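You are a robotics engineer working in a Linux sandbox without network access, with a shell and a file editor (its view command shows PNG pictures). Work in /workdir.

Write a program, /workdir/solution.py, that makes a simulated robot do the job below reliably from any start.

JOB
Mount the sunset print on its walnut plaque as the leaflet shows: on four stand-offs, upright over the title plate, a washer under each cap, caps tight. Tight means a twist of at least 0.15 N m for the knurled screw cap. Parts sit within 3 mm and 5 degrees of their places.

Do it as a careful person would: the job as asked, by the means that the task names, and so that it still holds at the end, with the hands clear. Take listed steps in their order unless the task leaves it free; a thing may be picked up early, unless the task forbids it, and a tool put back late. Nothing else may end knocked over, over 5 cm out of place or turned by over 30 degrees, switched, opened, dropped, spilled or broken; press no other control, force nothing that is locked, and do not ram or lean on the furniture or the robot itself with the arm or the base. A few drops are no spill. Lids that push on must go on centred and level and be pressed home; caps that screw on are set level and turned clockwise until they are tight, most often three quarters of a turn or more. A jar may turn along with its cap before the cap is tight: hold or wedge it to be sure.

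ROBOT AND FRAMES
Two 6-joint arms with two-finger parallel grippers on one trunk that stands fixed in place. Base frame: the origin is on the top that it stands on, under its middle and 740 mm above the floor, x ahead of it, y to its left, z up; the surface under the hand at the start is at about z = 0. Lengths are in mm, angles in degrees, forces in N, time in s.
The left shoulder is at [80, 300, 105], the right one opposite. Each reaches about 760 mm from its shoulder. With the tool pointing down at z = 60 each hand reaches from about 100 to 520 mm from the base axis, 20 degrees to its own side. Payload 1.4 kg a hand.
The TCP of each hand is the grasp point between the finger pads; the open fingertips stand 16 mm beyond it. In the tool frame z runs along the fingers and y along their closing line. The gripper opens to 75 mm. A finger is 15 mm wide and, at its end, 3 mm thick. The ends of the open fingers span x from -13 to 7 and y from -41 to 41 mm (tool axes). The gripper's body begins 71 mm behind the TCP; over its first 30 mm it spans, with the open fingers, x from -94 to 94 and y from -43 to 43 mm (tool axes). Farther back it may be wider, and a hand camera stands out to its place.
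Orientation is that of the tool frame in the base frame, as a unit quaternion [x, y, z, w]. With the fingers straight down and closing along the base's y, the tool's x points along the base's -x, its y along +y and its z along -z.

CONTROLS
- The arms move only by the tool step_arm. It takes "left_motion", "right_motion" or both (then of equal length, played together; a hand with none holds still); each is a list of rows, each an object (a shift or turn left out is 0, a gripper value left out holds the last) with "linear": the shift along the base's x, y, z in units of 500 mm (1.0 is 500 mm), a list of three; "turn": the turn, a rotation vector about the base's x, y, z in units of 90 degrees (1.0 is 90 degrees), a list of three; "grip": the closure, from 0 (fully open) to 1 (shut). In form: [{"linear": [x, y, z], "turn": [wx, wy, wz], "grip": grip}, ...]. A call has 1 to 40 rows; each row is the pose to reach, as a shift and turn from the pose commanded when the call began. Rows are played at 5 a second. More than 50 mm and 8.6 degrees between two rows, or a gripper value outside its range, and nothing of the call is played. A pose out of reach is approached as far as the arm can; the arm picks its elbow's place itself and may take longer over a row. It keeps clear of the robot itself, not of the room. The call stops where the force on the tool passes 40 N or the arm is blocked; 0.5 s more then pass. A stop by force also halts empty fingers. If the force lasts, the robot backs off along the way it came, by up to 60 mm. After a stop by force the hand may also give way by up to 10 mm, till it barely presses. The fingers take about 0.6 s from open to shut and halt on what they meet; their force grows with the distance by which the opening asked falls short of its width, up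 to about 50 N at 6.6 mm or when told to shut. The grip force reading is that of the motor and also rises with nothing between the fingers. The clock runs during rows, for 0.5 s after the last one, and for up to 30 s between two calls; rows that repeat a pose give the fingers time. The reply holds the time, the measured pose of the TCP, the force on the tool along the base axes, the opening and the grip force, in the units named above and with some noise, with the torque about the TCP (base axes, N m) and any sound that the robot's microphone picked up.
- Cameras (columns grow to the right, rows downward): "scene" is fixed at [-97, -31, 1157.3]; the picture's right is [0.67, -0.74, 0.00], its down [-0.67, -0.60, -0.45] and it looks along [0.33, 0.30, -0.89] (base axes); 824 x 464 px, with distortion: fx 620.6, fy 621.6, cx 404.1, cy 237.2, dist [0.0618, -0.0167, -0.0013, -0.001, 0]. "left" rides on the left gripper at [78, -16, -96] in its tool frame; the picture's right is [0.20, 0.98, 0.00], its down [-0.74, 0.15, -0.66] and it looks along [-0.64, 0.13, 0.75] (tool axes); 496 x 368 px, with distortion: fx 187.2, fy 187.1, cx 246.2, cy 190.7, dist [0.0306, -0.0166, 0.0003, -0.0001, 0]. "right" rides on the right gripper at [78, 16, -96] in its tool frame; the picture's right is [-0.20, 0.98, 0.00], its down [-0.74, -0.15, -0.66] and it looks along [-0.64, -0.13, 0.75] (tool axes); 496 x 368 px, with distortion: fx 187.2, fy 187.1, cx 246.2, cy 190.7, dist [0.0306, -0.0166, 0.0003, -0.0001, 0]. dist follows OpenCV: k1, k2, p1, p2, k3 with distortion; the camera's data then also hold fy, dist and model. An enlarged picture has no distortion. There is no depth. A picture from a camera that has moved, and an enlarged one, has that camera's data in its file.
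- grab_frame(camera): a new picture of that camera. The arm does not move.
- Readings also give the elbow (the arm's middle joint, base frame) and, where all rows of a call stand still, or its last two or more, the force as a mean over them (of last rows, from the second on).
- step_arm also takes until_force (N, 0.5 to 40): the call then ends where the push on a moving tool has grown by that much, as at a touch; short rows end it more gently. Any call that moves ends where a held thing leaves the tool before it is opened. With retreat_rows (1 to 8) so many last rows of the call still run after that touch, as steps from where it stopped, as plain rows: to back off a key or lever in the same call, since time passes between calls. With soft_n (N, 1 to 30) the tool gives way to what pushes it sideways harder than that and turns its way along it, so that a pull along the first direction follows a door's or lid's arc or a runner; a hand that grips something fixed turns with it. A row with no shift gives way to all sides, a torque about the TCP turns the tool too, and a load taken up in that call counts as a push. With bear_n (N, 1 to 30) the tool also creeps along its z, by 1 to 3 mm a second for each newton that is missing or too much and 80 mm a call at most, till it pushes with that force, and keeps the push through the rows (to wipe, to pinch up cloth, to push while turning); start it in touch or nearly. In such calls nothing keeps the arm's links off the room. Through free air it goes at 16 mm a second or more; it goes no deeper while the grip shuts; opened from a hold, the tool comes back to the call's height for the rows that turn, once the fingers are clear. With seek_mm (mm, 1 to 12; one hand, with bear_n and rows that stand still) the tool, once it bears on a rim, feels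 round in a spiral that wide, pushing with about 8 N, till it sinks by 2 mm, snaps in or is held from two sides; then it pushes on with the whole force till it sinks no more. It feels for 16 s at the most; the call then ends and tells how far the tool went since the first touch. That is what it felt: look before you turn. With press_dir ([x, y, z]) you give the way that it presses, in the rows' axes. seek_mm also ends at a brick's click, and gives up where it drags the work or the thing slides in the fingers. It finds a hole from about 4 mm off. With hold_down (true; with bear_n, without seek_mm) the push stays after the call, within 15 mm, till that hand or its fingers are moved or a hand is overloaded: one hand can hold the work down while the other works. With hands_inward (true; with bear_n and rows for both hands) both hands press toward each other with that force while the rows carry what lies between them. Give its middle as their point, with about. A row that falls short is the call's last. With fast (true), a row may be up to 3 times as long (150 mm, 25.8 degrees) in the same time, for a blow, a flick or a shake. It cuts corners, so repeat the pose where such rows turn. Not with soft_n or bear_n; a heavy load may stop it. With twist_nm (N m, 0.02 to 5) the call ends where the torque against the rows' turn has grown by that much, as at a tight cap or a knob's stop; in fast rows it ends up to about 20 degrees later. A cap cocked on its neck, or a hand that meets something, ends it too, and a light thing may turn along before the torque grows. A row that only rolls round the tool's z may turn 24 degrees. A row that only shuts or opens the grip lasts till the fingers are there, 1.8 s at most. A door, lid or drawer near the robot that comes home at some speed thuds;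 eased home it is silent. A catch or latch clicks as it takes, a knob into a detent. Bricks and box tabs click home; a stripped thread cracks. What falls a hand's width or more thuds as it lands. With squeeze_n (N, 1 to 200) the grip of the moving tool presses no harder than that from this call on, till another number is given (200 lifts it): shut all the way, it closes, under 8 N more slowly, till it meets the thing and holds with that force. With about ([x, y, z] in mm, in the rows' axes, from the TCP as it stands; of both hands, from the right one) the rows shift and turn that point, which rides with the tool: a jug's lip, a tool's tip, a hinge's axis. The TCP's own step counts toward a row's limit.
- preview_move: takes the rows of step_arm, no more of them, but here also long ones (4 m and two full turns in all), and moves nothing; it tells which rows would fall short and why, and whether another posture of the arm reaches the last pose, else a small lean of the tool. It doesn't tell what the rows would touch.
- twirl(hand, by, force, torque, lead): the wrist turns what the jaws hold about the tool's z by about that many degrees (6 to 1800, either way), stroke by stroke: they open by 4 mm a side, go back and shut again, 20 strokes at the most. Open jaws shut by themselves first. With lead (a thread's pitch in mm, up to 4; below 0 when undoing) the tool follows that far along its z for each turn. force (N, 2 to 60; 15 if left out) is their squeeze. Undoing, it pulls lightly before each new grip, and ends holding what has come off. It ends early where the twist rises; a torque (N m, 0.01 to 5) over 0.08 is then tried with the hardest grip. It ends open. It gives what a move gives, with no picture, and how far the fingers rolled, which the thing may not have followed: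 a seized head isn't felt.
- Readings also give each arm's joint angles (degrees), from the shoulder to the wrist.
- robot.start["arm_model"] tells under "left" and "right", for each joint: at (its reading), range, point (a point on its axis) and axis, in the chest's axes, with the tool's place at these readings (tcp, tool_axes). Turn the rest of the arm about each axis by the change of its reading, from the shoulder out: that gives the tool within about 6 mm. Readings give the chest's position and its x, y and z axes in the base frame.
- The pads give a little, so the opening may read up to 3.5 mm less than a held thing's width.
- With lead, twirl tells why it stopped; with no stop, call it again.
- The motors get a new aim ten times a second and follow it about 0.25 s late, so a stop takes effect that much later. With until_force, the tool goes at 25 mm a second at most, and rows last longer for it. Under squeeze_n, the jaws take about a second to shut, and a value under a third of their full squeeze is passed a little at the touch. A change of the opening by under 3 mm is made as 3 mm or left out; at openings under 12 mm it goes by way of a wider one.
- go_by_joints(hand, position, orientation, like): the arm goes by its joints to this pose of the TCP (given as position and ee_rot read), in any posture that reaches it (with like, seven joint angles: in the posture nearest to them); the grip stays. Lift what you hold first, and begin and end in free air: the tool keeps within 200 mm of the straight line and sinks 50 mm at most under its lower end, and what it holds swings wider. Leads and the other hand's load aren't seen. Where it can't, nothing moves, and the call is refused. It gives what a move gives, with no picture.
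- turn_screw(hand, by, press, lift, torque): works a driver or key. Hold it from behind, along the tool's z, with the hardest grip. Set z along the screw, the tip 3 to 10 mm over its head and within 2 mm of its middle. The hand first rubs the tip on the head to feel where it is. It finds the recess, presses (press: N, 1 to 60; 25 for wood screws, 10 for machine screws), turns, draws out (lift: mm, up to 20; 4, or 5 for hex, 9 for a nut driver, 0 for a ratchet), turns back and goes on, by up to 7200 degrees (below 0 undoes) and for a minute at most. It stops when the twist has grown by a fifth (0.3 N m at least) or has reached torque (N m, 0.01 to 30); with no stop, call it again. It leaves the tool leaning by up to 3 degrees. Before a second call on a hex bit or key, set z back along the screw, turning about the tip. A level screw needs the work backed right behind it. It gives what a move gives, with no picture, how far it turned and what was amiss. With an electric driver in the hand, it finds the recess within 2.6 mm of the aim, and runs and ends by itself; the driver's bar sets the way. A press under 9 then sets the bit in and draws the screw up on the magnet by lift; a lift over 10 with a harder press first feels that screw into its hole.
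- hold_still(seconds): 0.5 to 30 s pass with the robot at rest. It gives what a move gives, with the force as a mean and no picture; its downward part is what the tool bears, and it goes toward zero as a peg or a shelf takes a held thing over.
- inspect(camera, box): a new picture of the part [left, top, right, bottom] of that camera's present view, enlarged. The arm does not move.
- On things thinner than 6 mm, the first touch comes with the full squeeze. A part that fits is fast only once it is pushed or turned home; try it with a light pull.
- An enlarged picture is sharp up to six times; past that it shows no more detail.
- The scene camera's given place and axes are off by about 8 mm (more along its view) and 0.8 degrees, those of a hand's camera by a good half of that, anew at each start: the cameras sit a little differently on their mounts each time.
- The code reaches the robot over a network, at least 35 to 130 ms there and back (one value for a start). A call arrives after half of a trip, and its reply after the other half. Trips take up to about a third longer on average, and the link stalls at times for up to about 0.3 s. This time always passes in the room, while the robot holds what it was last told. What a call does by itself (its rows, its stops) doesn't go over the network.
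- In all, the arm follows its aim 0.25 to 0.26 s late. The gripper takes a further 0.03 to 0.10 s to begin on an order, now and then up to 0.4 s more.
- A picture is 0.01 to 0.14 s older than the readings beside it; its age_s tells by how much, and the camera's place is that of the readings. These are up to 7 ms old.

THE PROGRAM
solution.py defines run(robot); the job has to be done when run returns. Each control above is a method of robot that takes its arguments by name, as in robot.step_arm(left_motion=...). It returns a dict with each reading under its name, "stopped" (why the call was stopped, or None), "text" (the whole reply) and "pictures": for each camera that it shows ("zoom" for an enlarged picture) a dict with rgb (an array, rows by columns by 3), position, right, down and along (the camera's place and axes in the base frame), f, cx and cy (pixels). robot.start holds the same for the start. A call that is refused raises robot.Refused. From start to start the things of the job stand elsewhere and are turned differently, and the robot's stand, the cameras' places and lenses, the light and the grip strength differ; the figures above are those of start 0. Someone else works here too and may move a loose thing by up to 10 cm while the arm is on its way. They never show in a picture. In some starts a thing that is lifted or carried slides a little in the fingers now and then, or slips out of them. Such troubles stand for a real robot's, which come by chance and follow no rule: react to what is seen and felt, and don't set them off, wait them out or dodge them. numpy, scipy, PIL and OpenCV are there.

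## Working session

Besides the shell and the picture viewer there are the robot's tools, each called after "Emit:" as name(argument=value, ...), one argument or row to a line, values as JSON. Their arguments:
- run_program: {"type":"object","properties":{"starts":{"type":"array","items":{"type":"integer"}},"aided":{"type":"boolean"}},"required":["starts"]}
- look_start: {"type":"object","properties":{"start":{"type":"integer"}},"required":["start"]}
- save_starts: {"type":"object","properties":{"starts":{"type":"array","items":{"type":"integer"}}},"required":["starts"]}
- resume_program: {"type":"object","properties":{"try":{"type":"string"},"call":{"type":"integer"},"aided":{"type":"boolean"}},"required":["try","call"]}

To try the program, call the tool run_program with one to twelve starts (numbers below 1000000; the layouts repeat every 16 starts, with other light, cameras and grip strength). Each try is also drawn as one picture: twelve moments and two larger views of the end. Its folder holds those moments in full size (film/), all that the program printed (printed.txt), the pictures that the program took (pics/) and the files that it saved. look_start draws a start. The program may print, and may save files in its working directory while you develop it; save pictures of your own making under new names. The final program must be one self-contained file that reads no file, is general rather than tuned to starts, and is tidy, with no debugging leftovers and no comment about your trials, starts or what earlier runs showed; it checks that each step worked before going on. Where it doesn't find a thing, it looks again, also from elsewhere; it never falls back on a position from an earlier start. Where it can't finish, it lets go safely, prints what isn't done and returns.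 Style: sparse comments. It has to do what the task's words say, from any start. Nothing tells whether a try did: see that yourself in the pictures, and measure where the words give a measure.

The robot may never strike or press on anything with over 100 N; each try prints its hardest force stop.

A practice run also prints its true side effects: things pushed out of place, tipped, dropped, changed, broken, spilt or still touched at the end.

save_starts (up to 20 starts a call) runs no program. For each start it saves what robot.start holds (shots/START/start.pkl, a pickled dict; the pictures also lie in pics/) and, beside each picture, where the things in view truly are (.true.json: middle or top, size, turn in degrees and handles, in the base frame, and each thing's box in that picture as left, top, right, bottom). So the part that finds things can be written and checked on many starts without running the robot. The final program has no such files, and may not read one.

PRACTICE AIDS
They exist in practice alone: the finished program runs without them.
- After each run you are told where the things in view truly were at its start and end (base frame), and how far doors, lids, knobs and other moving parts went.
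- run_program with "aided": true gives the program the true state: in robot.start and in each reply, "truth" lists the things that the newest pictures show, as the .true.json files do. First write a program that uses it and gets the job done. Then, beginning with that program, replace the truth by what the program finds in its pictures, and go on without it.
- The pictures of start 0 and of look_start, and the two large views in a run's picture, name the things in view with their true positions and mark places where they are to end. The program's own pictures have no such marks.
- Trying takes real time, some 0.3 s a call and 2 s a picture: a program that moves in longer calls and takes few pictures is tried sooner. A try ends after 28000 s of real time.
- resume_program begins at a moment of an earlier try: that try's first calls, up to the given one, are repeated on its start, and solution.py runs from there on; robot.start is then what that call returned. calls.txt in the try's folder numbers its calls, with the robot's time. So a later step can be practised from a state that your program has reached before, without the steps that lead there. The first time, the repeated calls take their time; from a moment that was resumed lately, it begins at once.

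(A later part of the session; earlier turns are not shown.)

View /workdir/v/a.png

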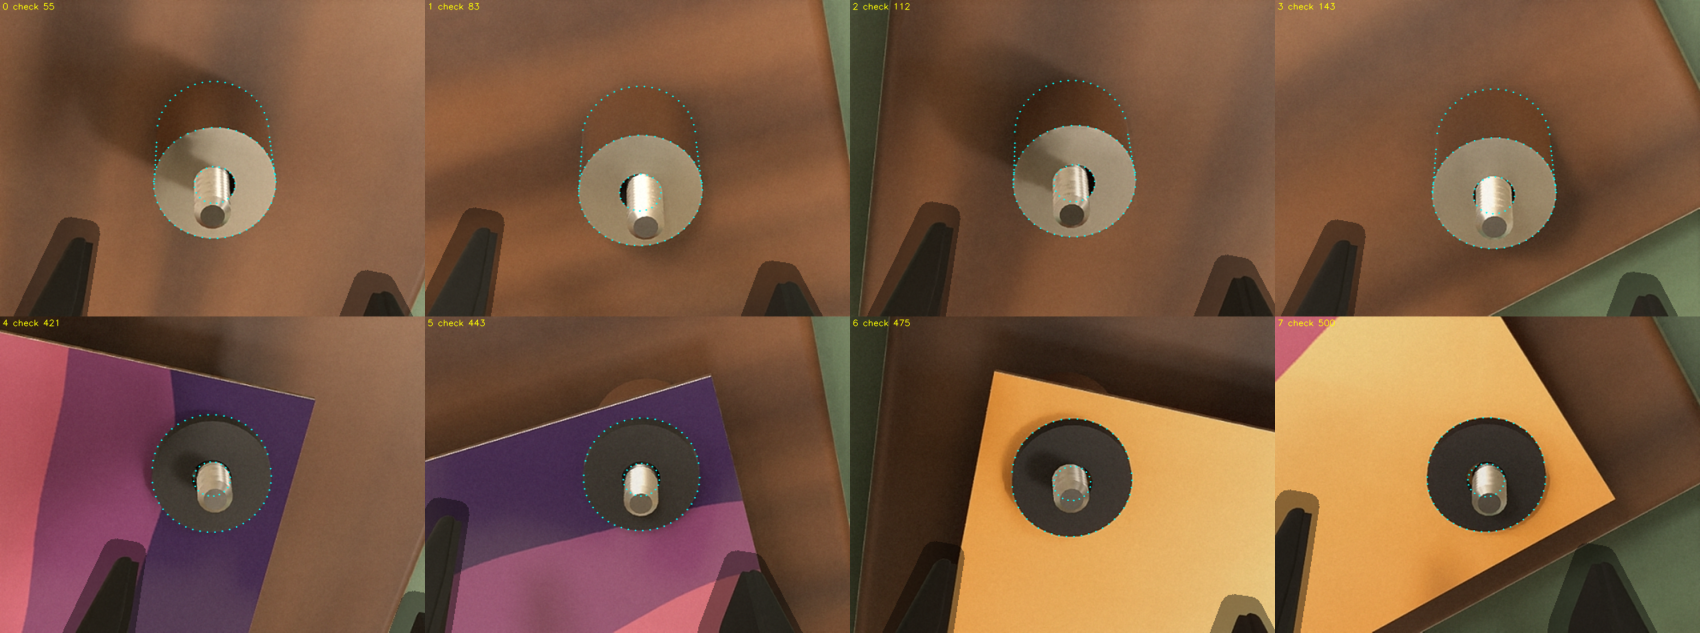

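```bash
cd /workdir && wc -l src/*.py exp/base.py && cat build.sh && cat src/kin.py src/cam.py src/edge.py
```

```text
   267 src/arm.py
    58 src/belief.py
    89 src/cam.py
    87 src/caps.py
   134 src/edge.py
   149 src/find.py
   272 src/hands.py
    65 src/job.py
   123 src/kin.py
   133 src/parts.py
   150 src/room.py
   239 src/scene.py
   340 src/sheet.py
   169 src/things.py
    62 exp/base.py
  2337 total
#!/bin/bash
cd /workdir
S=""; for m in kin cam edge things belief arm find parts room scene hands sheet caps job; do [ -f src/$m.py ] && S="$S src/$m.py"; done
if [ -n "$1" ]; then cat $S exp/base.py exp/$1.py > solution.py; else cat $S | grep -v '#D$' > solution.py; fi
python3 -m py_compile solution.py && wc -l solution.py
import copy
import functools
import itertools
import math
import numpy as np
import cv2
from scipy import ndimage
from scipy.spatial import ConvexHull
from scipy.spatial.transform import Rotation as Rot

UP = np.array([0., 0., 1.])


def vec(*a):
    return np.array(a, float)


def unit(v):
    return v / np.linalg.norm(v, axis=-1, keepdims=True)


def wrap(a):
    return (a + 180.) % 360. - 180.


def rotv(v):
    return Rot.from_rotvec(np.radians(v)).as_matrix()


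def logr(R):
    return np.degrees(Rot.from_matrix(R).as_rotvec())


def rx(a):
    c, s = math.cos(math.radians(a)), math.sin(math.radians(a))
    return np.array([[1, 0, 0], [0, c, -s], [0, s, c]])


def ry(a):
    c, s = math.cos(math.radians(a)), math.sin(math.radians(a))
    return np.array([[c, 0, s], [0, 1, 0], [-s, 0, c]])


def rz(a):
    c, s = math.cos(math.radians(a)), math.sin(math.radians(a))
    return np.array([[c, -s, 0], [s, c, 0], [0, 0, 1]])


def pose(R=np.eye(3), p=(0, 0, 0)):
    T = np.eye(4)
    T[:3, :3], T[:3, 3] = R, p
    return T


def inv(T):
    return pose(T[:3, :3].T, -T[:3, :3].T @ T[:3, 3])


def app(T, P):
    return np.asarray(P, float) @ T[:3, :3].T + T[:3, 3]


def shifted(T, d):
    return pose(T[:3, :3], T[:3, 3] + d)


def heading(v):
    return math.degrees(math.atan2(v[1], v[0]))


def down(yaw, lean=0.):
    """Fingers down, the camera looking toward yaw; lean swings the fingertips that way."""
    return rz(yaw) @ ry(180. - lean)


class Chain:
    """Kinematics of one arm. Angles: base, shoulder, elbow, wrist pitch, wrist yaw, roll."""
    SHOULDER, UPPER, FORE, DROP, WRIST = 20., 264., 245., 60., 74.
    HAND = vec(-44., 0., -166.3)

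    def __init__(self, side, model, chest_z):
        self.sign = 1. if side == 'right' else -1.
        self.base = vec(*model['point'][0][:2], chest_z)
        lim = np.array([self.angles(r) for r in np.array(model['range']).T])
        self.lo, self.hi = lim.min(0), lim.max(0)

    def angles(self, j):
        return vec(self.sign * j[0], j[1], j[3], j[4], self.sign * (90. - j[5]), self.sign * j[6])

    def frames(self, q):
        R = rz(q[0])
        out = [pose(R, self.base)]
        for step, turn in (((self.SHOULDER, 0, 0), ry(q[1])), ((0, 0, self.UPPER), ry(q[2] - 90.)),
                           ((self.FORE, 0, self.DROP), ry(q[3])), ((self.WRIST, 0, 0), rz(q[4])),
                           ((0, 0, 0), rx(q[5]))):
            out.append(out[-1] @ pose(turn, step))
        return out + [out[-1] @ pose(ry(90.)) @ pose(p=-self.HAND)]

    def fk(self, q):
        return self.frames(q)[-1]

    def ik(self, T):
        w = app(T, self.HAND) - self.base
        a1 = heading(w)
        M = rz(-a1) @ T[:3, :3] @ ry(-90.)
        a5 = math.degrees(math.asin(np.clip(M[1, 0], -1, 1)))
        pitch = math.degrees(math.atan2(-M[2, 0], M[0, 0]))
        a6 = math.degrees(math.atan2(-M[1, 2], M[1, 1]))
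        r = math.hypot(w[0], w[1]) - self.SHOULDER - self.WRIST * math.cos(math.radians(pitch))
        h = w[2] + self.WRIST * math.sin(math.radians(pitch))
        d, fore = math.hypot(r, h), math.hypot(self.FORE, self.DROP)
        if not abs(self.UPPER - fore) + 1 < d < self.UPPER + fore - .01:
            return None
        a2 = math.degrees(math.atan2(r, h) - math.acos((self.UPPER ** 2 + d * d - fore ** 2) / (2 * self.UPPER * d)))
        bend = 180. - math.degrees(math.acos((self.UPPER ** 2 + fore ** 2 - d * d) / (2 * self.UPPER * fore)))
        a3 = bend + math.degrees(math.atan2(self.DROP, self.FORE))
        return vec(a1, a2, a3, wrap(pitch - a2 - a3 + 90.), a5, a6)

    def room(self, q):
        """Degrees left to the nearest joint limit or to the stretched elbow."""
        if q is None:
            return -99.
        return min((q - self.lo).min(), (self.hi - q).min(), (q[2] - 22.) / 2)


TABLE = vec(112., 126., 98.)


def soft(x, lo, hi):
    return np.clip((x - lo) / (hi - lo), 0., 1.)


def sample(img, px):
    flat = px.astype(np.float32).reshape(-1, px.shape[-2], 2)
    out = np.concatenate([cv2.remap(img, flat[i:i + 30000], None, cv2.INTER_LINEAR, borderMode=cv2.BORDER_REPLICATE)
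                          for i in range(0, len(flat), 30000)])
    return out.reshape(px.shape[:-1] + img.shape[2:])


class View:
    """A picture with its camera. T takes camera coordinates to the base frame."""

    def __init__(self, pic, gain=np.ones(3)):
        self.rgb = pic['rgb']
        self.h, self.w = self.rgb.shape[:2]
        c = self.rgb[::4, ::4].reshape(-1, 3) + 1.
        green = c[(c[:, 1] > 1.03 * c[:, 0]) & (c[:, 1] > 1.12 * c[:, 2]) & (c[:, 1] > 70)]
        self.gain = TABLE / np.median(green, 0) if len(green) > .12 * len(c) else gain
        self.img = (self.rgb * self.gain).astype(np.float32)
        self.open = np.ones((self.h, self.w), np.float32)
        u, _, v = np.linalg.svd(np.c_[pic['right'], pic['down'], pic['along']])
        self.T = pose(u @ v, pic['position'])
        self.f = vec(pic['f'], pic.get('fy', pic['f']))
        self.c = vec(pic['cx'], pic['cy'])
        self.dist = np.asarray(pic.get('dist', np.zeros(5)), float)

    def bend(self, n):
        k1, k2, p1, p2, k3 = self.dist
        x, y = n[..., 0], n[..., 1]
        r2 = np.minimum(x * x + y * y, 3.2)
        k = 1 + r2 * (k1 + r2 * (k2 + r2 * k3))
        return np.stack([x * k + 2 * p1 * x * y + p2 * (r2 + 2 * x * x),
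                         y * k + p1 * (r2 + 2 * y * y) + 2 * p2 * x * y], -1)

    def pix(self, C):
        """Pixels of points given in camera coordinates."""
        n = C[..., :2] / np.maximum(C[..., 2:], 1.)
        px = (self.bend(n) if self.dist.any() else n) * self.f + self.c
        return np.where(C[..., 2:] > 1., np.clip(px, -9000, 9000), -9000.)

    def ray(self, px):
        d = (np.asarray(px, float) - self.c) / self.f
        n = d.copy()
        for _ in range(6 if self.dist.any() else 0):
            n += d - self.bend(n)
        return np.concatenate([n, np.ones_like(n[..., :1])], -1)

    def project(self, P):
        return self.pix(app(inv(self.T), P))

    def on_plane(self, px, z):
        d = self.ray(px) @ self.T[:3, :3].T
        return self.T[:3, 3] + d * ((z - self.T[2, 3]) / d[..., 2:])

    def clear(self, px, margin=2):
        """Whether these pixels lie in the picture and are not covered."""
        inside = ((px >= margin) & (px <= vec(self.w, self.h) - 1 - margin)).all(-1)
        at = np.where(inside[..., None], px + .5, 0).astype(int)
        return inside & (self.open[at[..., 1], at[..., 0]] > 0)

    def covered(self, hulls, margin=1.5):
        """A copy that leaves out what lies behind these convex sets of points."""
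        view = copy.copy(self)
        view.open = self.open.copy()
        for C in (app(inv(self.T), hull) for hull in hulls):
            C = C[C[:, 2] > 8]
            if len(C) > 2:
                outline = cv2.convexHull(np.round(self.pix(C)).astype(np.int32))
                cv2.fillConvexPoly(view.open, outline, 0.)
                cv2.polylines(view.open, [outline], True, 0., max(1, int(2 * margin * self.f[0] / max(120., C[:, 2].mean()))))
        return view

    def bare(self):
        view = copy.copy(self)
        view.open = np.ones_like(self.open)
        return view

    def box(self, C, span):
        """The part of the picture that is span mm wide round this point (camera coordinates)."""
        half = np.clip(span / 2 * self.f[0] / C[2], self.w / 12, self.w / 2) * vec(1., self.h / self.w)
        middle = np.clip(self.pix(C), half, vec(self.w, self.h) - half)
        return [int(round(v)) for v in (*(middle - half), *(middle + half))]


class Edges:
    """Points on a thing's edges. The outside lies toward D x (line of sight); r rounds the edge."""

    def __init__(self, P, D, test, r=0., sigma=.3):
        self.P, self.test, self.r, self.sigma = np.asarray(P, float), test, r, sigma
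        self.D = np.broadcast_to(D, self.P.shape)

    def only(self, keep):
        return Edges(self.P[keep], self.D[keep], self.test, self.r, self.sigma)

    def seen_from(self, eye):
        N = unit(np.cross(self.D, eye - self.P))
        return self.P + self.r * N, N


def line(a, b, test, step=4., trim=0., **k):
    a, b = vec(*a), vec(*b)
    d = np.linalg.norm(b - a)
    s = np.linspace(trim, d - trim, max(2, int(d / step)))
    return Edges(a + s[:, None] * (b - a) / d, (b - a) / d, test, **k)


def circle(n):
    a = np.arange(n) * 2 * np.pi / n
    return np.c_[np.cos(a), np.sin(a), 0 * a]


def ring(c, radius, test, n=32, **k):
    return Edges(vec(*c) + radius * circle(n), np.cross(UP, circle(n)), test, **k)


def corners(half_x, half_y, z, y=0.):
    return vec((-half_x, y - half_y, z), (half_x, y - half_y, z), (half_x, y + half_y, z), (-half_x, y + half_y, z))


def sides(c):
    return zip(c, np.roll(c, -1, 0))


def merged(edges):
    groups = {}
    for e in edges:
        groups.setdefault((e.test, e.r, e.sigma), []).append(e)
    return [Edges(np.concatenate([e.P for e in g]), np.concatenate([e.D for e in g]), *key)
            for key, g in groups.items()]


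def probe(view, T, e, reach):
    """Looks across each edge point for the real edge. Gives model points, found pixels, normals, quality."""
    M = inv(view.T) @ T
    P, N = e.seen_from(inv(M)[:3, 3])
    px = view.pix(app(M, P))
    ok = view.clear(px, 4)
    if not ok.any():
        return None
    P, N, px = P[ok], N[ok], px[ok]
    t = unit(view.pix(app(M, P + .1 * e.D[ok])) - px + 1e-9)
    n = np.c_[t[:, 1], -t[:, 0]]
    n *= np.sign(((view.pix(app(M, P + .1 * N)) - px) * n).sum(1))[:, None]
    g, k = 4, int(2 * reach) + 1
    s = np.arange(-k - g - 1, k + g + 2) * .5
    at = px[:, None] + s[None, :, None] * n[:, None]
    prof = sum(sample(view.img, at + j * t[:, None]) for j in (-1, 0, 1)) / 3
    a, b = prof[:, :-2 * g], prof[:, 2 * g:]
    way = unit(b - a + 1e-3)
    steep = ((prof[:, g + 1:-g + 1] - prof[:, g - 1:-g - 1]) * way).sum(-1)
    good = e.test(a, b) * view.clear(at[:, g:-g])
    score = good * np.sqrt(np.maximum(steep, 0) + 1) * (1 - .3 * (s[g:-g] / s[-g]) ** 2)
    best, rows = score[:, 1:-1].argmax(1) + 1, np.arange(len(P))
    near = (best + g)[:, None] + np.arange(-g, g + 1)
    level = (prof[rows[:, None], near] * way[rows, best][:, None]).sum(-1)
    rise = np.maximum(np.diff(level, axis=1), 0) ** 2 + 1e-6
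    off = (rise * (s[near][:, 1:] - .25)).sum(1) / rise.sum(1)
    return P, px + off[:, None] * n, n, good[rows, best] * soft(steep[rows, best], 1., 5.)


def gap(A, B):
    """Shift (mm) and turn (degrees) that take pose B to pose A."""
    return np.r_[A[:3, 3] - B[:3, 3], logr(A[:3, :3] @ B[:3, :3].T)]


def moved(T, d):
    return pose(rotv(d[3:]) @ T[:3, :3], T[:3, 3] + d[:3])


def doubt(mm, deg):
    return np.diag(np.r_[np.broadcast_to(mm, 3), np.broadcast_to(deg, 3)] ** 2.)


class Fit:
    """T and cov count the prior in; info and pull are what the picture alone tells about gap(pose, T)."""

    def __init__(self, T, cov, info=np.zeros((6, 6)), pull=np.zeros(6), tally=None):
        self.T, self.cov, self.info, self.pull, self.tally = T, cov, info, pull, tally or {}

    def hits(self, *tests):
        return sum(n for t, (n, _) in self.tally.items() if not tests or t in tests)

    def share(self, *tests):
        return self.hits(*tests) / max(1, sum(n for t, (_, n) in self.tally.items() if not tests or t in tests))

    def spread(self, p):
        """Standard deviation (mm) of where a point of the model lies."""
        J = np.c_[np.eye(3), np.cross(np.eye(3), self.T[:3, :3] @ p).T * np.pi / 180]
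        return math.sqrt(np.trace(J @ self.cov @ J.T))


def track(views, model, T0, cov, reaches=(12, 6, 3, 2), start=None):
    """Fits a thing's pose to its edges. cov tells how well T0 is known (base axes)."""
    T, prior = T0 if start is None else start, np.linalg.inv(cov)
    for reach in reaches:
        found = [(v, e, *hit) for v in views for e in merged(model(app(inv(T), v.T[:3, 3]), v))
                 if len(e.P) and (hit := probe(v, T, e, reach))]
        if not found:
            return Fit(T0, cov)
        for scale in np.geomspace(max(reach / 2, 1.), max(reach / 6, .5), 5):
            H, g, tally = np.zeros((6, 6)), np.zeros(6), {}
            for v, e, P, px, n, good in found:
                lever = P @ T[:3, :3].T
                C = app(inv(v.T), lever + T[:3, 3])
                at = v.pix(C)
                res = ((px - at) * n).sum(1)
                J = np.stack([((v.pix(C + .01 * d) - at) * n).sum(1) * 100 for d in v.T[:3, :3]], 1)
                J = np.c_[J, np.cross(lever, J) * np.pi / 180]
                w = good / (1 + (res / (scale * e.sigma / .3)) ** 2) ** 2 / (2 * e.sigma) ** 2
                H += J.T @ (J * w[:, None])
                g += J.T @ (res * w)
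                hit = (good > .3) & (np.abs(res) < 4 * e.sigma)
                tally[e.test] = np.add(tally.get(e.test, 0), (hit.sum(), len(hit)))
            d = np.linalg.solve(H + prior, g + prior @ gap(T0, T))
            T = moved(T, d)
    return Fit(T, np.linalg.inv(H + prior), H, g - H @ d, tally)
```

```bash
cd /workdir && cat src/things.py src/belief.py src/arm.py
```

```text
def warmth(c):
    return (c[..., 0] - c[..., 1]) / (c[..., 0] + c[..., 1] + 8.)


def light(c):
    return np.log(c.mean(-1) + 10.)


def tint(c):
    """Redness, blueness and brightness of a colour, each against the table's."""
    r, g, b = np.moveaxis(np.log((c + 4.) / (TABLE + 4.).astype(np.float32)), -1, 0)
    return r - g, b - g, g


def is_table(c):
    red, blue, lit = tint(c)
    return soft(red, .12, .06) * soft(red, -.25, -.15) * soft(blue, .2, .12) * soft(blue, -.22, -.12) * soft(lit, .55, .4)


def is_walnut(c):
    red, blue, lit = tint(c)
    return soft(red, .24, .3) * soft(red, .62, .54) * soft(blue, -.19, -.11) * soft(blue, .25, .16) * soft(lit, .25, .05)


def is_pine(c):
    red, blue, lit = tint(c)
    return soft(red, .2, .3) * soft(red, .62, .54) * soft(blue, -.06, -.14) * soft(lit, -.35, -.15)


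def is_hills(c):
    red, blue, _ = tint(c)
    return soft(red, .25, .35) * soft(blue, .17, .28)


def is_sky(c):
    red, blue, lit = tint(c)
    return np.maximum(soft(red, .15, .25) * soft(blue, -.06, -.16) * soft(lit, -.1, .1), .7 * soft(lit, .45, .6))


def is_steel(c):
    red, blue, lit = tint(c)
    return soft(red, .05, .11) * soft(red, .4, .32) * soft(blue, -.13, -.06) * soft(blue, .45, .35) * soft(lit, -.55, -.3)


def is_black(c):
    red, blue, lit = tint(c)
    return soft(lit, -.2, -.45) * soft(red, .42, .34) * soft(blue, -.1, 0.) * soft(red, .06, .12)


def differ(a, b):
    return soft(np.linalg.norm(np.log((a + 10.) / (b + 10.)), axis=-1), .06, .25)


def walnut_edge(a, b):
    return soft(warmth(a) - warmth(b), .05, .15) * soft(warmth(b), .03, -.02) * soft(warmth(a), .03, .1)


def foot_edge(a, b):
    return soft(warmth(a) - warmth(b), .04, .12) * soft(warmth(b), .06, .01) * soft(warmth(a), .03, .1)


def title_edge(a, b):
    yellow = tint(b)[1] - tint(a)[1]
    return (soft(light(a) - light(b), .15, .45) * soft(warmth(b), .03, .1)
            * soft(np.maximum(yellow / 2, (light(a) - light(b)) / 4 - .05), .05, .2))


def stud_edge(a, b):
    return soft(warmth(b) - warmth(a), .02, .1) * soft(warmth(b), .05, .1) * soft(light(a) - light(b), -.3, .2)


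def proud_edge(a, b):
    return differ(a, b) * soft(np.linalg.norm(np.subtract(tint(a)[:2], np.reshape((.2, .12), (2, 1, 1))), axis=0), .35, .2)


def pine_edge(a, b):
    return soft(warmth(a) - warmth(b), .04, .12) * soft(warmth(b), .05, 0.) * soft(light(a) - light(b), -.2, .1)


def print_edge(a, b):
    inner = np.maximum(is_hills(a), is_sky(a))
    return inner * differ(a, b) * soft(inner - np.maximum(is_hills(b), is_sky(b)), .1, .5)


def bore_edge(a, b):
    return differ(a, b) * np.maximum(is_hills(b), is_sky(b))


def finger_edge(a, b):
    return soft(light(b) - light(a), .1, .35) * soft(a.max(-1), 105, 80) * soft(np.abs(tint(a)[0] - .2), .2, .12)


PLAQUE, BOARD, PRINT = vec(121.92, 91.44, 20.), vec(105., 85., 8.), vec(101.6, 63.5, 41.)
STUDS = corners(86.36, 48.26, 50.3, 8.7)
HOLES = corners(86.36, 48.26, 0.)
REST, SEAT = vec(60., 40., 40.), vec(0., 8.7, 40.)


def slab(eye, size, top_test, r=0.):
    out = []
    for (a, b), (c, d) in zip(sides(corners(*(size - r))), sides(corners(*size[:2], 0.))):
        facing = unit(np.cross(b - a, UP)) @ unit(eye - (a + b) / 2)
        if facing < 0:
            out.append(line(a, b, top_test, 4, 3, r=r))
        elif facing > .15:
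            out.append(line(c, d, foot_edge, 8, 6, sigma=.8))
    return out


def stud_edges(eye, top, low, test):
    foot, toward = vec(*top[:2], low), circle(16) @ unit((eye - top) * [1, 1, 0])
    out = [line(foot, top, test, 1.5, 2., r=2.9), line(top, foot, test, 1.5, 2., r=2.9),
           ring(top, 2.1, test, 16).only(toward < -.7)]
    return out + [ring(foot, 2.9, test, 16).only(toward > .3)] * int(low == PLAQUE[2])


def plaque_model(eye, view, stack, mounted):
    """stack: the height up to which each stud is hidden. The print has too much play on the studs to count."""
    out = slab(eye, PLAQUE, walnut_edge, 3.) + [line(a, b, title_edge, 3, 2) for a, b in sides(corners(40., 9., 20.3, -74.7))]
    if mounted:
        out = [e.only(~within(e.P + (eye - e.P) * (SEAT[2] - e.P[:, 2:]) / (eye[2] - e.P[:, 2:]) - SEAT, PRINT, 3)) for e in out]
    for top, z in zip(STUDS, stack):
        if z < 45:
            out += stud_edges(eye, top, z, proud_edge if mounted else stud_edge)
        for kind, middle in ((WASHER, 41.5), (CAP, 49.)):
            if z == middle + kind.height / 2:
                middle = vec(*top[:2], middle)
                out += [Edges(e.P + middle, e.D, e.test, e.r, .6) for e in kind.model(eye - middle, view) if e.test is not flank_edge]
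    return out


def board_model(eye, view):
    return slab(eye, BOARD, pine_edge)


def print_model(eye, view):
    rim = [line(a, b, print_edge, 4, 3) for a, b in sides(corners(*PRINT[:2], 0.))]
    return rim + [ring(c, 4., bore_edge, 12, sigma=.5) for c in HOLES
                  if view and view.f[0] * (eye - c)[2] > .9 * (eye - c) @ (eye - c)]


def finger_model(eye, view):
    """The outline of both fingers in the tool frame."""
    out, half = [], view.width / 2
    for s in (-1, 1):
        outer = [(7 - .06 * z, s * (half + t), z) for z, t in ((11, 2.65), (-15, 6.3), (-21, 8.6), (-40, 15.8))]
        runs = [(a, b, vec(0, s, 0), 1.5) for a, b in zip(outer, outer[1:])]
        runs.append(((4.6, s * (half + .9), 16), (4.6, s * (half + 1.7), 16), UP, .25))
        if half > 30:
            far = [(x, s * (half + .45), z) for x, z in ((-14.6, 8), (-26, -8), (-35.6, -24))]
            runs += [(a, b, vec(0, -s, 0), 1.5) for a, b in zip(far, far[1:])]
            runs.append(((-4, s * (half + .45), 16.4), (1, s * (half + .45), 16.4), vec(0, -s, 0), 1.))
        for a, b, outward, step in runs:
            if np.cross(np.subtract(b, a), eye - a) @ outward < 0:
                a, b = b, a
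            out.append(line(a, b, finger_edge, step, sigma=.4))
    return out


def hand_hulls(width):
    """Convex pieces of the gripper in the tool frame."""
    out = [np.r_[corners(49., 46., -64.), corners(49., 46., -100.)] - (45., 0, 0)]
    for s in (-1, 1):
        cuts = [[(x, s * (width / 2 + y), z) for x in span for y in (0, t)]
                for z, span, t in ((16.5, (-7, 6), 2.7), (-15, (-31, 8), 6.5), (-66, (-66, 13), 27))]
        out += [vec(*cuts[0], *cuts[1]), vec(*cuts[1], *cuts[2])]
    return out


class Belief:
    """Kalman filter over the arms' errors and the places of the large things."""

    def __init__(self):
        self.x, self.P = np.zeros(0), np.zeros((0, 0))

    def add(self, mean, sigma):
        n = len(self.x)
        self.x = np.r_[self.x, np.zeros(len(mean))]
        self.P = np.pad(self.P, (0, len(mean)))
        at = np.arange(n, len(self.x))
        self.reset(at, mean, sigma)
        return at

    def reset(self, at, mean, sigma):
        self.x[at] = mean
        self.P[at, :] = self.P[:, at] = 0
        self.P[at, at] = np.square(sigma)

    def loosen(self, at, sigma):
        self.P[at, at] += np.square(sigma)

    def fade(self, at, kept, sigma):
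        """Lets errors of size sigma give way to new ones."""
        self.x[at] *= kept
        self.P[at, :] *= kept
        self.P[:, at] *= kept
        self.loosen(at, sigma * math.sqrt(1 - kept ** 2))

    def slope(self, f, at, x):
        y = f(x)
        J = np.zeros((len(y), len(x)))
        for i in at:
            J[:, i] = (f(x + .01 * (np.arange(len(x)) == i)) - y) / .01
        return y, J

    def spread(self, f, at):
        J = self.slope(f, at, self.x)[1]
        return J @ self.P @ J.T

    def learn(self, f, at, noise, gate=np.inf):
        """Takes in that f(state) is zero within noise, unless that is too unlikely."""
        x = self.x
        for _ in range(3):
            y, J = self.slope(f, at, x)
            y += J @ (self.x - x)
            S = np.linalg.inv(J @ self.P @ J.T + noise)
            K = self.P @ J.T @ S
            x, last = self.x - K @ y, x
            if np.abs(x - last).max() < .5:
                break
        surprise = y @ S @ y
        if surprise < gate:
            A = np.eye(len(x)) - K @ J
            self.x, self.P = x, A @ self.P @ A.T + K @ noise @ K.T
        return surprise


VERBOSE = False  #D
class Setback(Exception):
    """A step went wrong in a way that another try may mend."""


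class Stopped(Setback):
    """The robot ended a move early."""


def stride(A, B):
    """The size of a step between two poses in mm, a turn counted like the shift that takes as long."""
    d = gap(A, B)
    return max(np.linalg.norm(d[:3]), 5.6 * np.linalg.norm(d[3:]))


def fewest_turns(J, off):
    """Joint turns that undo an error, by the joints whose jerks disturb least."""
    J, off, best = np.r_[J, np.diag([.25] * 5 + [.08])], np.r_[off, np.zeros(6)], []
    for used in map(np.array, list(itertools.product((0, 1), repeat=6))[1:]):
        turns = -np.linalg.lstsq(J * used, off, rcond=None)[0] * used
        jerks = np.log1p((.15 * np.linalg.norm(J, axis=0)) ** 2) @ used
        best.append((jerks + 2.5 * np.sum((off + J @ turns) ** 2), np.clip(turns, -4, 4)))
    return min(best, key=lambda b: b[0])[1]


class Arm:
    """One arm. Joint angles are as read; poses are true ones, as far as the belief knows the arm's errors."""
    SOFT, FRICTION = vec(.7, .7, .7, 3., 3., 3.), vec(.45, .2, .2, .55, .55, .75)
    LOCAL = np.r_[[1.2] * 3, [.3] * 3]

    def __init__(self, robot, side, belief):
        self.robot, self.side, self.belief = robot, side, belief
        self.chain = Chain(side, robot.start['arm_model'][side], robot.start['chest position'][2])
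        self.trim, self.kick, self.gain, self.hold = np.zeros((2, 6)), np.zeros((2, 6)), np.ones(3), None
        # base shift, joint offsets, camera shift and turn, backlash, what remains near the present posture
        self.at = belief.add(np.r_[np.zeros(15), [.1] * 6, np.zeros(6)],
                             np.r_[[25.] * 3, 1., 1., 1., 4., 3., 3., [6.] * 3, [.5] * 3, [.05] * 6, self.LOCAL])
        self.aim = self.q = self.angles(robot.start)
        self.note(robot.start)
        home = self.chain.fk(self.q)
        self.mount = inv(home) @ View(robot.start['pictures'][side]).T
        belief.learn(lambda x: gap(self.tool(x=x), home)[:3], self.at, doubt(4., 0.)[:3, :3])
        self.wide = self.make_view(robot.start['pictures'][side])

    def angles(self, reply):
        """The joint angles, refined by the position, which is read more finely."""
        q = self.chain.angles(reply[self.side + '_joint angles'])
        p = self.chain.fk(q)[:3, 3]
        J = np.stack([(self.chain.fk(q + d * 1e-3)[:3, 3] - p) * 1e3 for d in np.eye(6)], 1)
        return q + np.linalg.solve(J.T @ J + 9 * np.eye(6), J.T @ (reply[self.side + '_position'] - p))

    def note(self, reply):
        q = self.angles(reply)
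        self.belief.fade(self.at[21:], .985 * self.near(q), self.LOCAL)
        self.q, self.width = q, reply[self.side + '_width']
        self.force, self.torque = vec(*reply[self.side + '_wrist_force']), vec(*reply[self.side + '_ft_torque'])
        low, high = self.lags(q)
        self.slack = np.clip(1.3 * (2 * (self.aim - q) - low - high) / (high - low), -1, 1)

    def near(self, q):
        return math.exp(-(np.abs(q - self.q).max() / 50) ** 2)

    def lags(self, q):
        """By how much the joints trail their aims on their ways down and up, from weight and friction."""
        F = np.array(self.chain.frames(q))
        axes = F[range(6), :3, (2, 1, 1, 1, 2, 0)]

        def torque(p, weight, joints=6):
            return weight / 1000 * np.cross(axes, p - F[:6, :3, 3])[:, 2] * (np.arange(6) < joints)

        own = torque(F[2, :3, 3], 8.8, 2) + torque(F[3, :3, 3], 7.4, 3) + torque(app(F[6], (-30., 0., -105.)), 9.8)
        load = torque(app(F[6], self.hold.held()[:3, 3]), self.hold.weight) if self.hold else 0.
        friction = self.FRICTION + .25 * self.SOFT * np.abs(own + load)
        return self.SOFT * (load + .06 * own) + np.outer((-1, 1), friction) + self.trim

    def tool(self, q=None, slack=0., x=None, local=1.):
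        e = (self.belief.x if x is None else x)[self.at]
        if q is None:
            q, slack = self.q, self.slack
        return moved(shifted(self.chain.fk(q + e[3:9] - e[15:21] * slack), e[:3]), local * e[21:])

    def lens(self, x=None):
        """The camera's pose in the tool frame."""
        return moved(self.mount, (self.belief.x if x is None else x)[self.at][9:15])

    def solve(self, T):
        e = self.belief.x[self.at]
        q = self.chain.ik(shifted(moved(T, -e[21:]), -e[:3]))
        return None if q is None else q - e[3:9]

    def make_view(self, pic):
        view = View(pic, self.gain)
        view.source, view.q, view.slack, view.width = self, self.q, self.slack, self.width
        self.gain = view.gain
        self.place(view)
        return view.covered(self.hulls() + self.load())

    def hulls(self):
        return [app(self.tool(), hull) for hull in hand_hulls(self.width)]

    def load(self):
        return [app(self.tool(), self.hold.points())] if self.hold else []

    def camera(self, view, x=None):
        return self.tool(view.q, view.slack, x, self.near(view.q)) @ self.lens(x)

    def shake(self, view):
        """How far (mm, degrees) the camera may have been from there."""
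        return self.LOCAL * math.sqrt(1.02 - self.near(view.q) ** 2)

    def place(self, view):
        view.T = self.camera(view)

    def find_fingers(self, views):
        """Learns from the fingers' outline where the camera sits on the hand."""
        bare = [v.bare() for v in views]
        for v in bare:
            v.T = self.mount
        along = self.mount[:3, 2]
        fit = max((track(bare, finger_model, np.eye(4), doubt(6., .3), (14, 8, 4, 2, 2), pose(p=d * along))
                   for d in (-7, 0, 7)), key=Fit.hits)
        tip = vec(3., 0., 12.)
        seen = app(inv(self.mount) @ fit.T, tip)
        if fit.share() > .55 and fit.spread(tip) < 1.5:
            self.belief.learn(lambda x: app(self.lens(x), seen) - tip, self.at, np.eye(3) * .7 ** 2)

    def call(self, name, **args):
        reply = getattr(self.robot, name)(**args)
        self.note(reply)
        return reply

    def play(self, aims, grip=None, **options):
        """Plays joint aims as rows."""
        fk, rows, last = self.chain.fk, [], self.aim
        for aim in aims:
            aim = np.clip(aim, self.chain.lo + .1, self.chain.hi - .1)
            n = int(stride(fk(aim), fk(last)) / (138 if options.get('fast') else 46)) + 1
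            rows += [last + (aim - last) * (i + 1) / n for i in range(n)]
            last = aim
        for i in range(0, len(rows), 40):
            part = rows[i:i + 40]
            steps = [gap(fk(aim), fk(self.aim)) for aim in part]
            motion = [{'linear': (d[:3] / 500).tolist(), 'turn': (d[3:] / 90).tolist()} for d in steps]
            if grip is not None:
                motion = [dict(row, grip=1 - grip / 75) for row in motion]
            self.aim = part[-1]
            reply = self.call('step_arm', **{self.side + '_motion': motion}, **options)
            if reply['stopped'] or 'out of reach' in reply['text']:
                self.aim = self.q
                raise Stopped(reply['stopped'] or 'a pose is out of reach')

    def follow(self, path, pace=34., **options):
        """Goes through these joint angles, aiming ahead by what friction holds back."""
        if any(q is None for q in path):
            raise Setback('a pose is out of reach')
        points = np.array([self.q, *path])
        tools = [self.chain.fk(q) for q in points]
        lengths = [max(stride(a, b), 4 * np.abs(p - q).max(), 1e-3)
                   for a, b, p, q in zip(tools, tools[1:], points, points[1:])]
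        marks = np.r_[0, np.cumsum(lengths)]
        left, stops = min(1.5, pace), [marks[-1]]
        while stops[0] > 1.3 * left:
            stops.insert(0, stops[0] - left)
            left = min(3 * left, pace)
        stops = np.union1d(stops, [m for m, d in zip(marks[1:], lengths) if d > 20])
        last, aims = self.q, []
        low, high = self.lags(last)
        side = (self.aim - last - low) / (high - low)
        for s in stops:
            q = vec(*(np.interp(s, marks, column) for column in points.T))
            side = np.where((np.ptp(points, axis=0) > .15) & (q != last), q > last, np.clip(side, 0, 1))
            low, high = self.lags(q)
            aims.append(q + low + side * (high - low))
            last = q
        self.play(aims + aims[-1:], **options)
        for j in np.nonzero((np.abs(points[-1] - points[-2]) > 1.5) & (np.abs(self.q - last) < .7) & (self.hold is None))[0]:
            self.trim[int(side[j]), j] += .1 * (last - self.q)[j]

    def straight(self, T, start=None):
        """Joint angles along a straight line to this pose, or None."""
        start = self.tool() if start is None else start
        n = int(stride(T, start) / 12) + 1
        path = [self.solve(moved(start, gap(T, start) * (i + 1) / n)) for i in range(n)]
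        return None if min(map(self.chain.room, path)) < -1.5 else path

    def slide(self, T, pace=12., within=None):
        """Goes straight to a pose, and corrects until it is within so many mm."""
        path = self.straight(T)
        if path is None:
            raise Setback('a pose is out of reach')
        self.follow(path, pace)
        self.kick = np.zeros((2, 6))
        for _ in range(5 * (within is not None)):
            turns = path[-1] - self.q
            if np.linalg.norm(gap(T, self.tool())[:3]) < within or np.abs(turns).max() < .2:
                break
            self.adjust(turns * (np.abs(turns) >= .2))

    def jog(self, *goals):
        """Turns some joints a little, step after step; the others are left to their friction."""
        aims, q = [self.aim], self.q
        for goal in goals:
            low, high = self.lags(goal) + self.kick
            aim = np.where(goal == q, aims[-1], goal + np.where(goal > q, high, low))
            # with the wrist nearly folded, a sudden step would upset its other joints
            rows = 1 + int(np.abs(aim - aims[-1]).max() * min(6., abs(math.tan(math.radians(q[4])))) / 2)
            aims, q = [*aims, *np.linspace(aims[-1], aim, rows + 1)[1:], aim, aim], goal
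        self.play(aims[1:])

    def adjust(self, turns, back=np.zeros(6)):
        """Turns joints, some after a step back, and learns by how much they fall short."""
        goal = self.q + turns
        self.jog(*[self.q + back] * int(back.any()), goal)
        for j in np.nonzero(turns)[0]:
            side = int(turns[j] > back[j])
            self.kick[side, j] = np.clip(self.kick[side, j] + .45 * (goal - self.q)[j], -1, 1)

    def misses(self, points, goals, turns=0.):
        """By how much (x, y) points of the tool would miss their goals if the shoulder alone took them down, and their heights."""
        at, on = (app(self.tool(self.q + turns + d, self.slack), points) for d in (0., .01 * np.eye(6)[1]))
        off, way = at - goals, on - at
        return off - way * off[:, 2:] / way[:, 2:] * (1, 1, 0)

    def line_up(self, points, goals, height, within):
        """Brings points of the tool over their goals. Joints move in jerks, so as few as will do are tried until it fits."""
        scale = vec(within, within, 2.5)
        for n in range(30):
            off = self.misses(points, goals)
            left = (off - height * UP) / scale
            if np.linalg.norm(left, axis=1).max() < 1 + n / 30:
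                return
            J = np.stack([(self.misses(points, goals, .01 * d) - off) * 100 for d in np.eye(6)], -1)
            rise, J = J[:, 2].mean(0), (J / scale[:, None]).reshape(-1, 6) / math.sqrt(len(off))
            turns = fewest_turns(J, left.ravel() / math.sqrt(len(off)))
            back = np.where(np.abs(rise) > .5, np.sign(rise), -np.sign(self.slack + 1e-6))
            start = self.q  #D
            self.adjust(turns, .6 * back * (turns != 0) * (np.abs(turns) < .35))
            if VERBOSE: print('      up', n, off.round(1).tolist(), turns, self.q - start)  #D
        print('    line_up gave up', off)  #D

    def dip(self, point, z):
        """Takes a point of the tool to this height by the shoulder alone, which does not make it skid where it touches."""
        shoulder = np.eye(6)[1]
        at, on = (app(self.tool(self.q + d * shoulder, self.slack), point)[2] for d in (0., 1.))
        self.jog(self.q + shoulder * (z - at) / (on - at))

    def grip(self, width, rows=2, **options):
        self.play([self.aim] * rows, grip=width, **options)

    def picture(self, name, **args):
        """A picture taken at rest."""
        for _ in range(3):
            pic, = getattr(self.robot, name)(camera=self.side, **args)['pictures'].values()
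            if stride(View(pic).T, self.chain.fk(self.q) @ self.mount) < 1.2:
                break
            self.call('hold_still', seconds=.5)
        return self.make_view(pic)

    def look(self):
        self.wide = self.picture('grab_frame')
        return self.wide

    def zoom(self, point, span):
        """An enlarged picture, span mm wide at this point."""
        return self.picture('inspect', box=self.wide.box(app(inv(self.tool() @ self.lens()), point), span))
```

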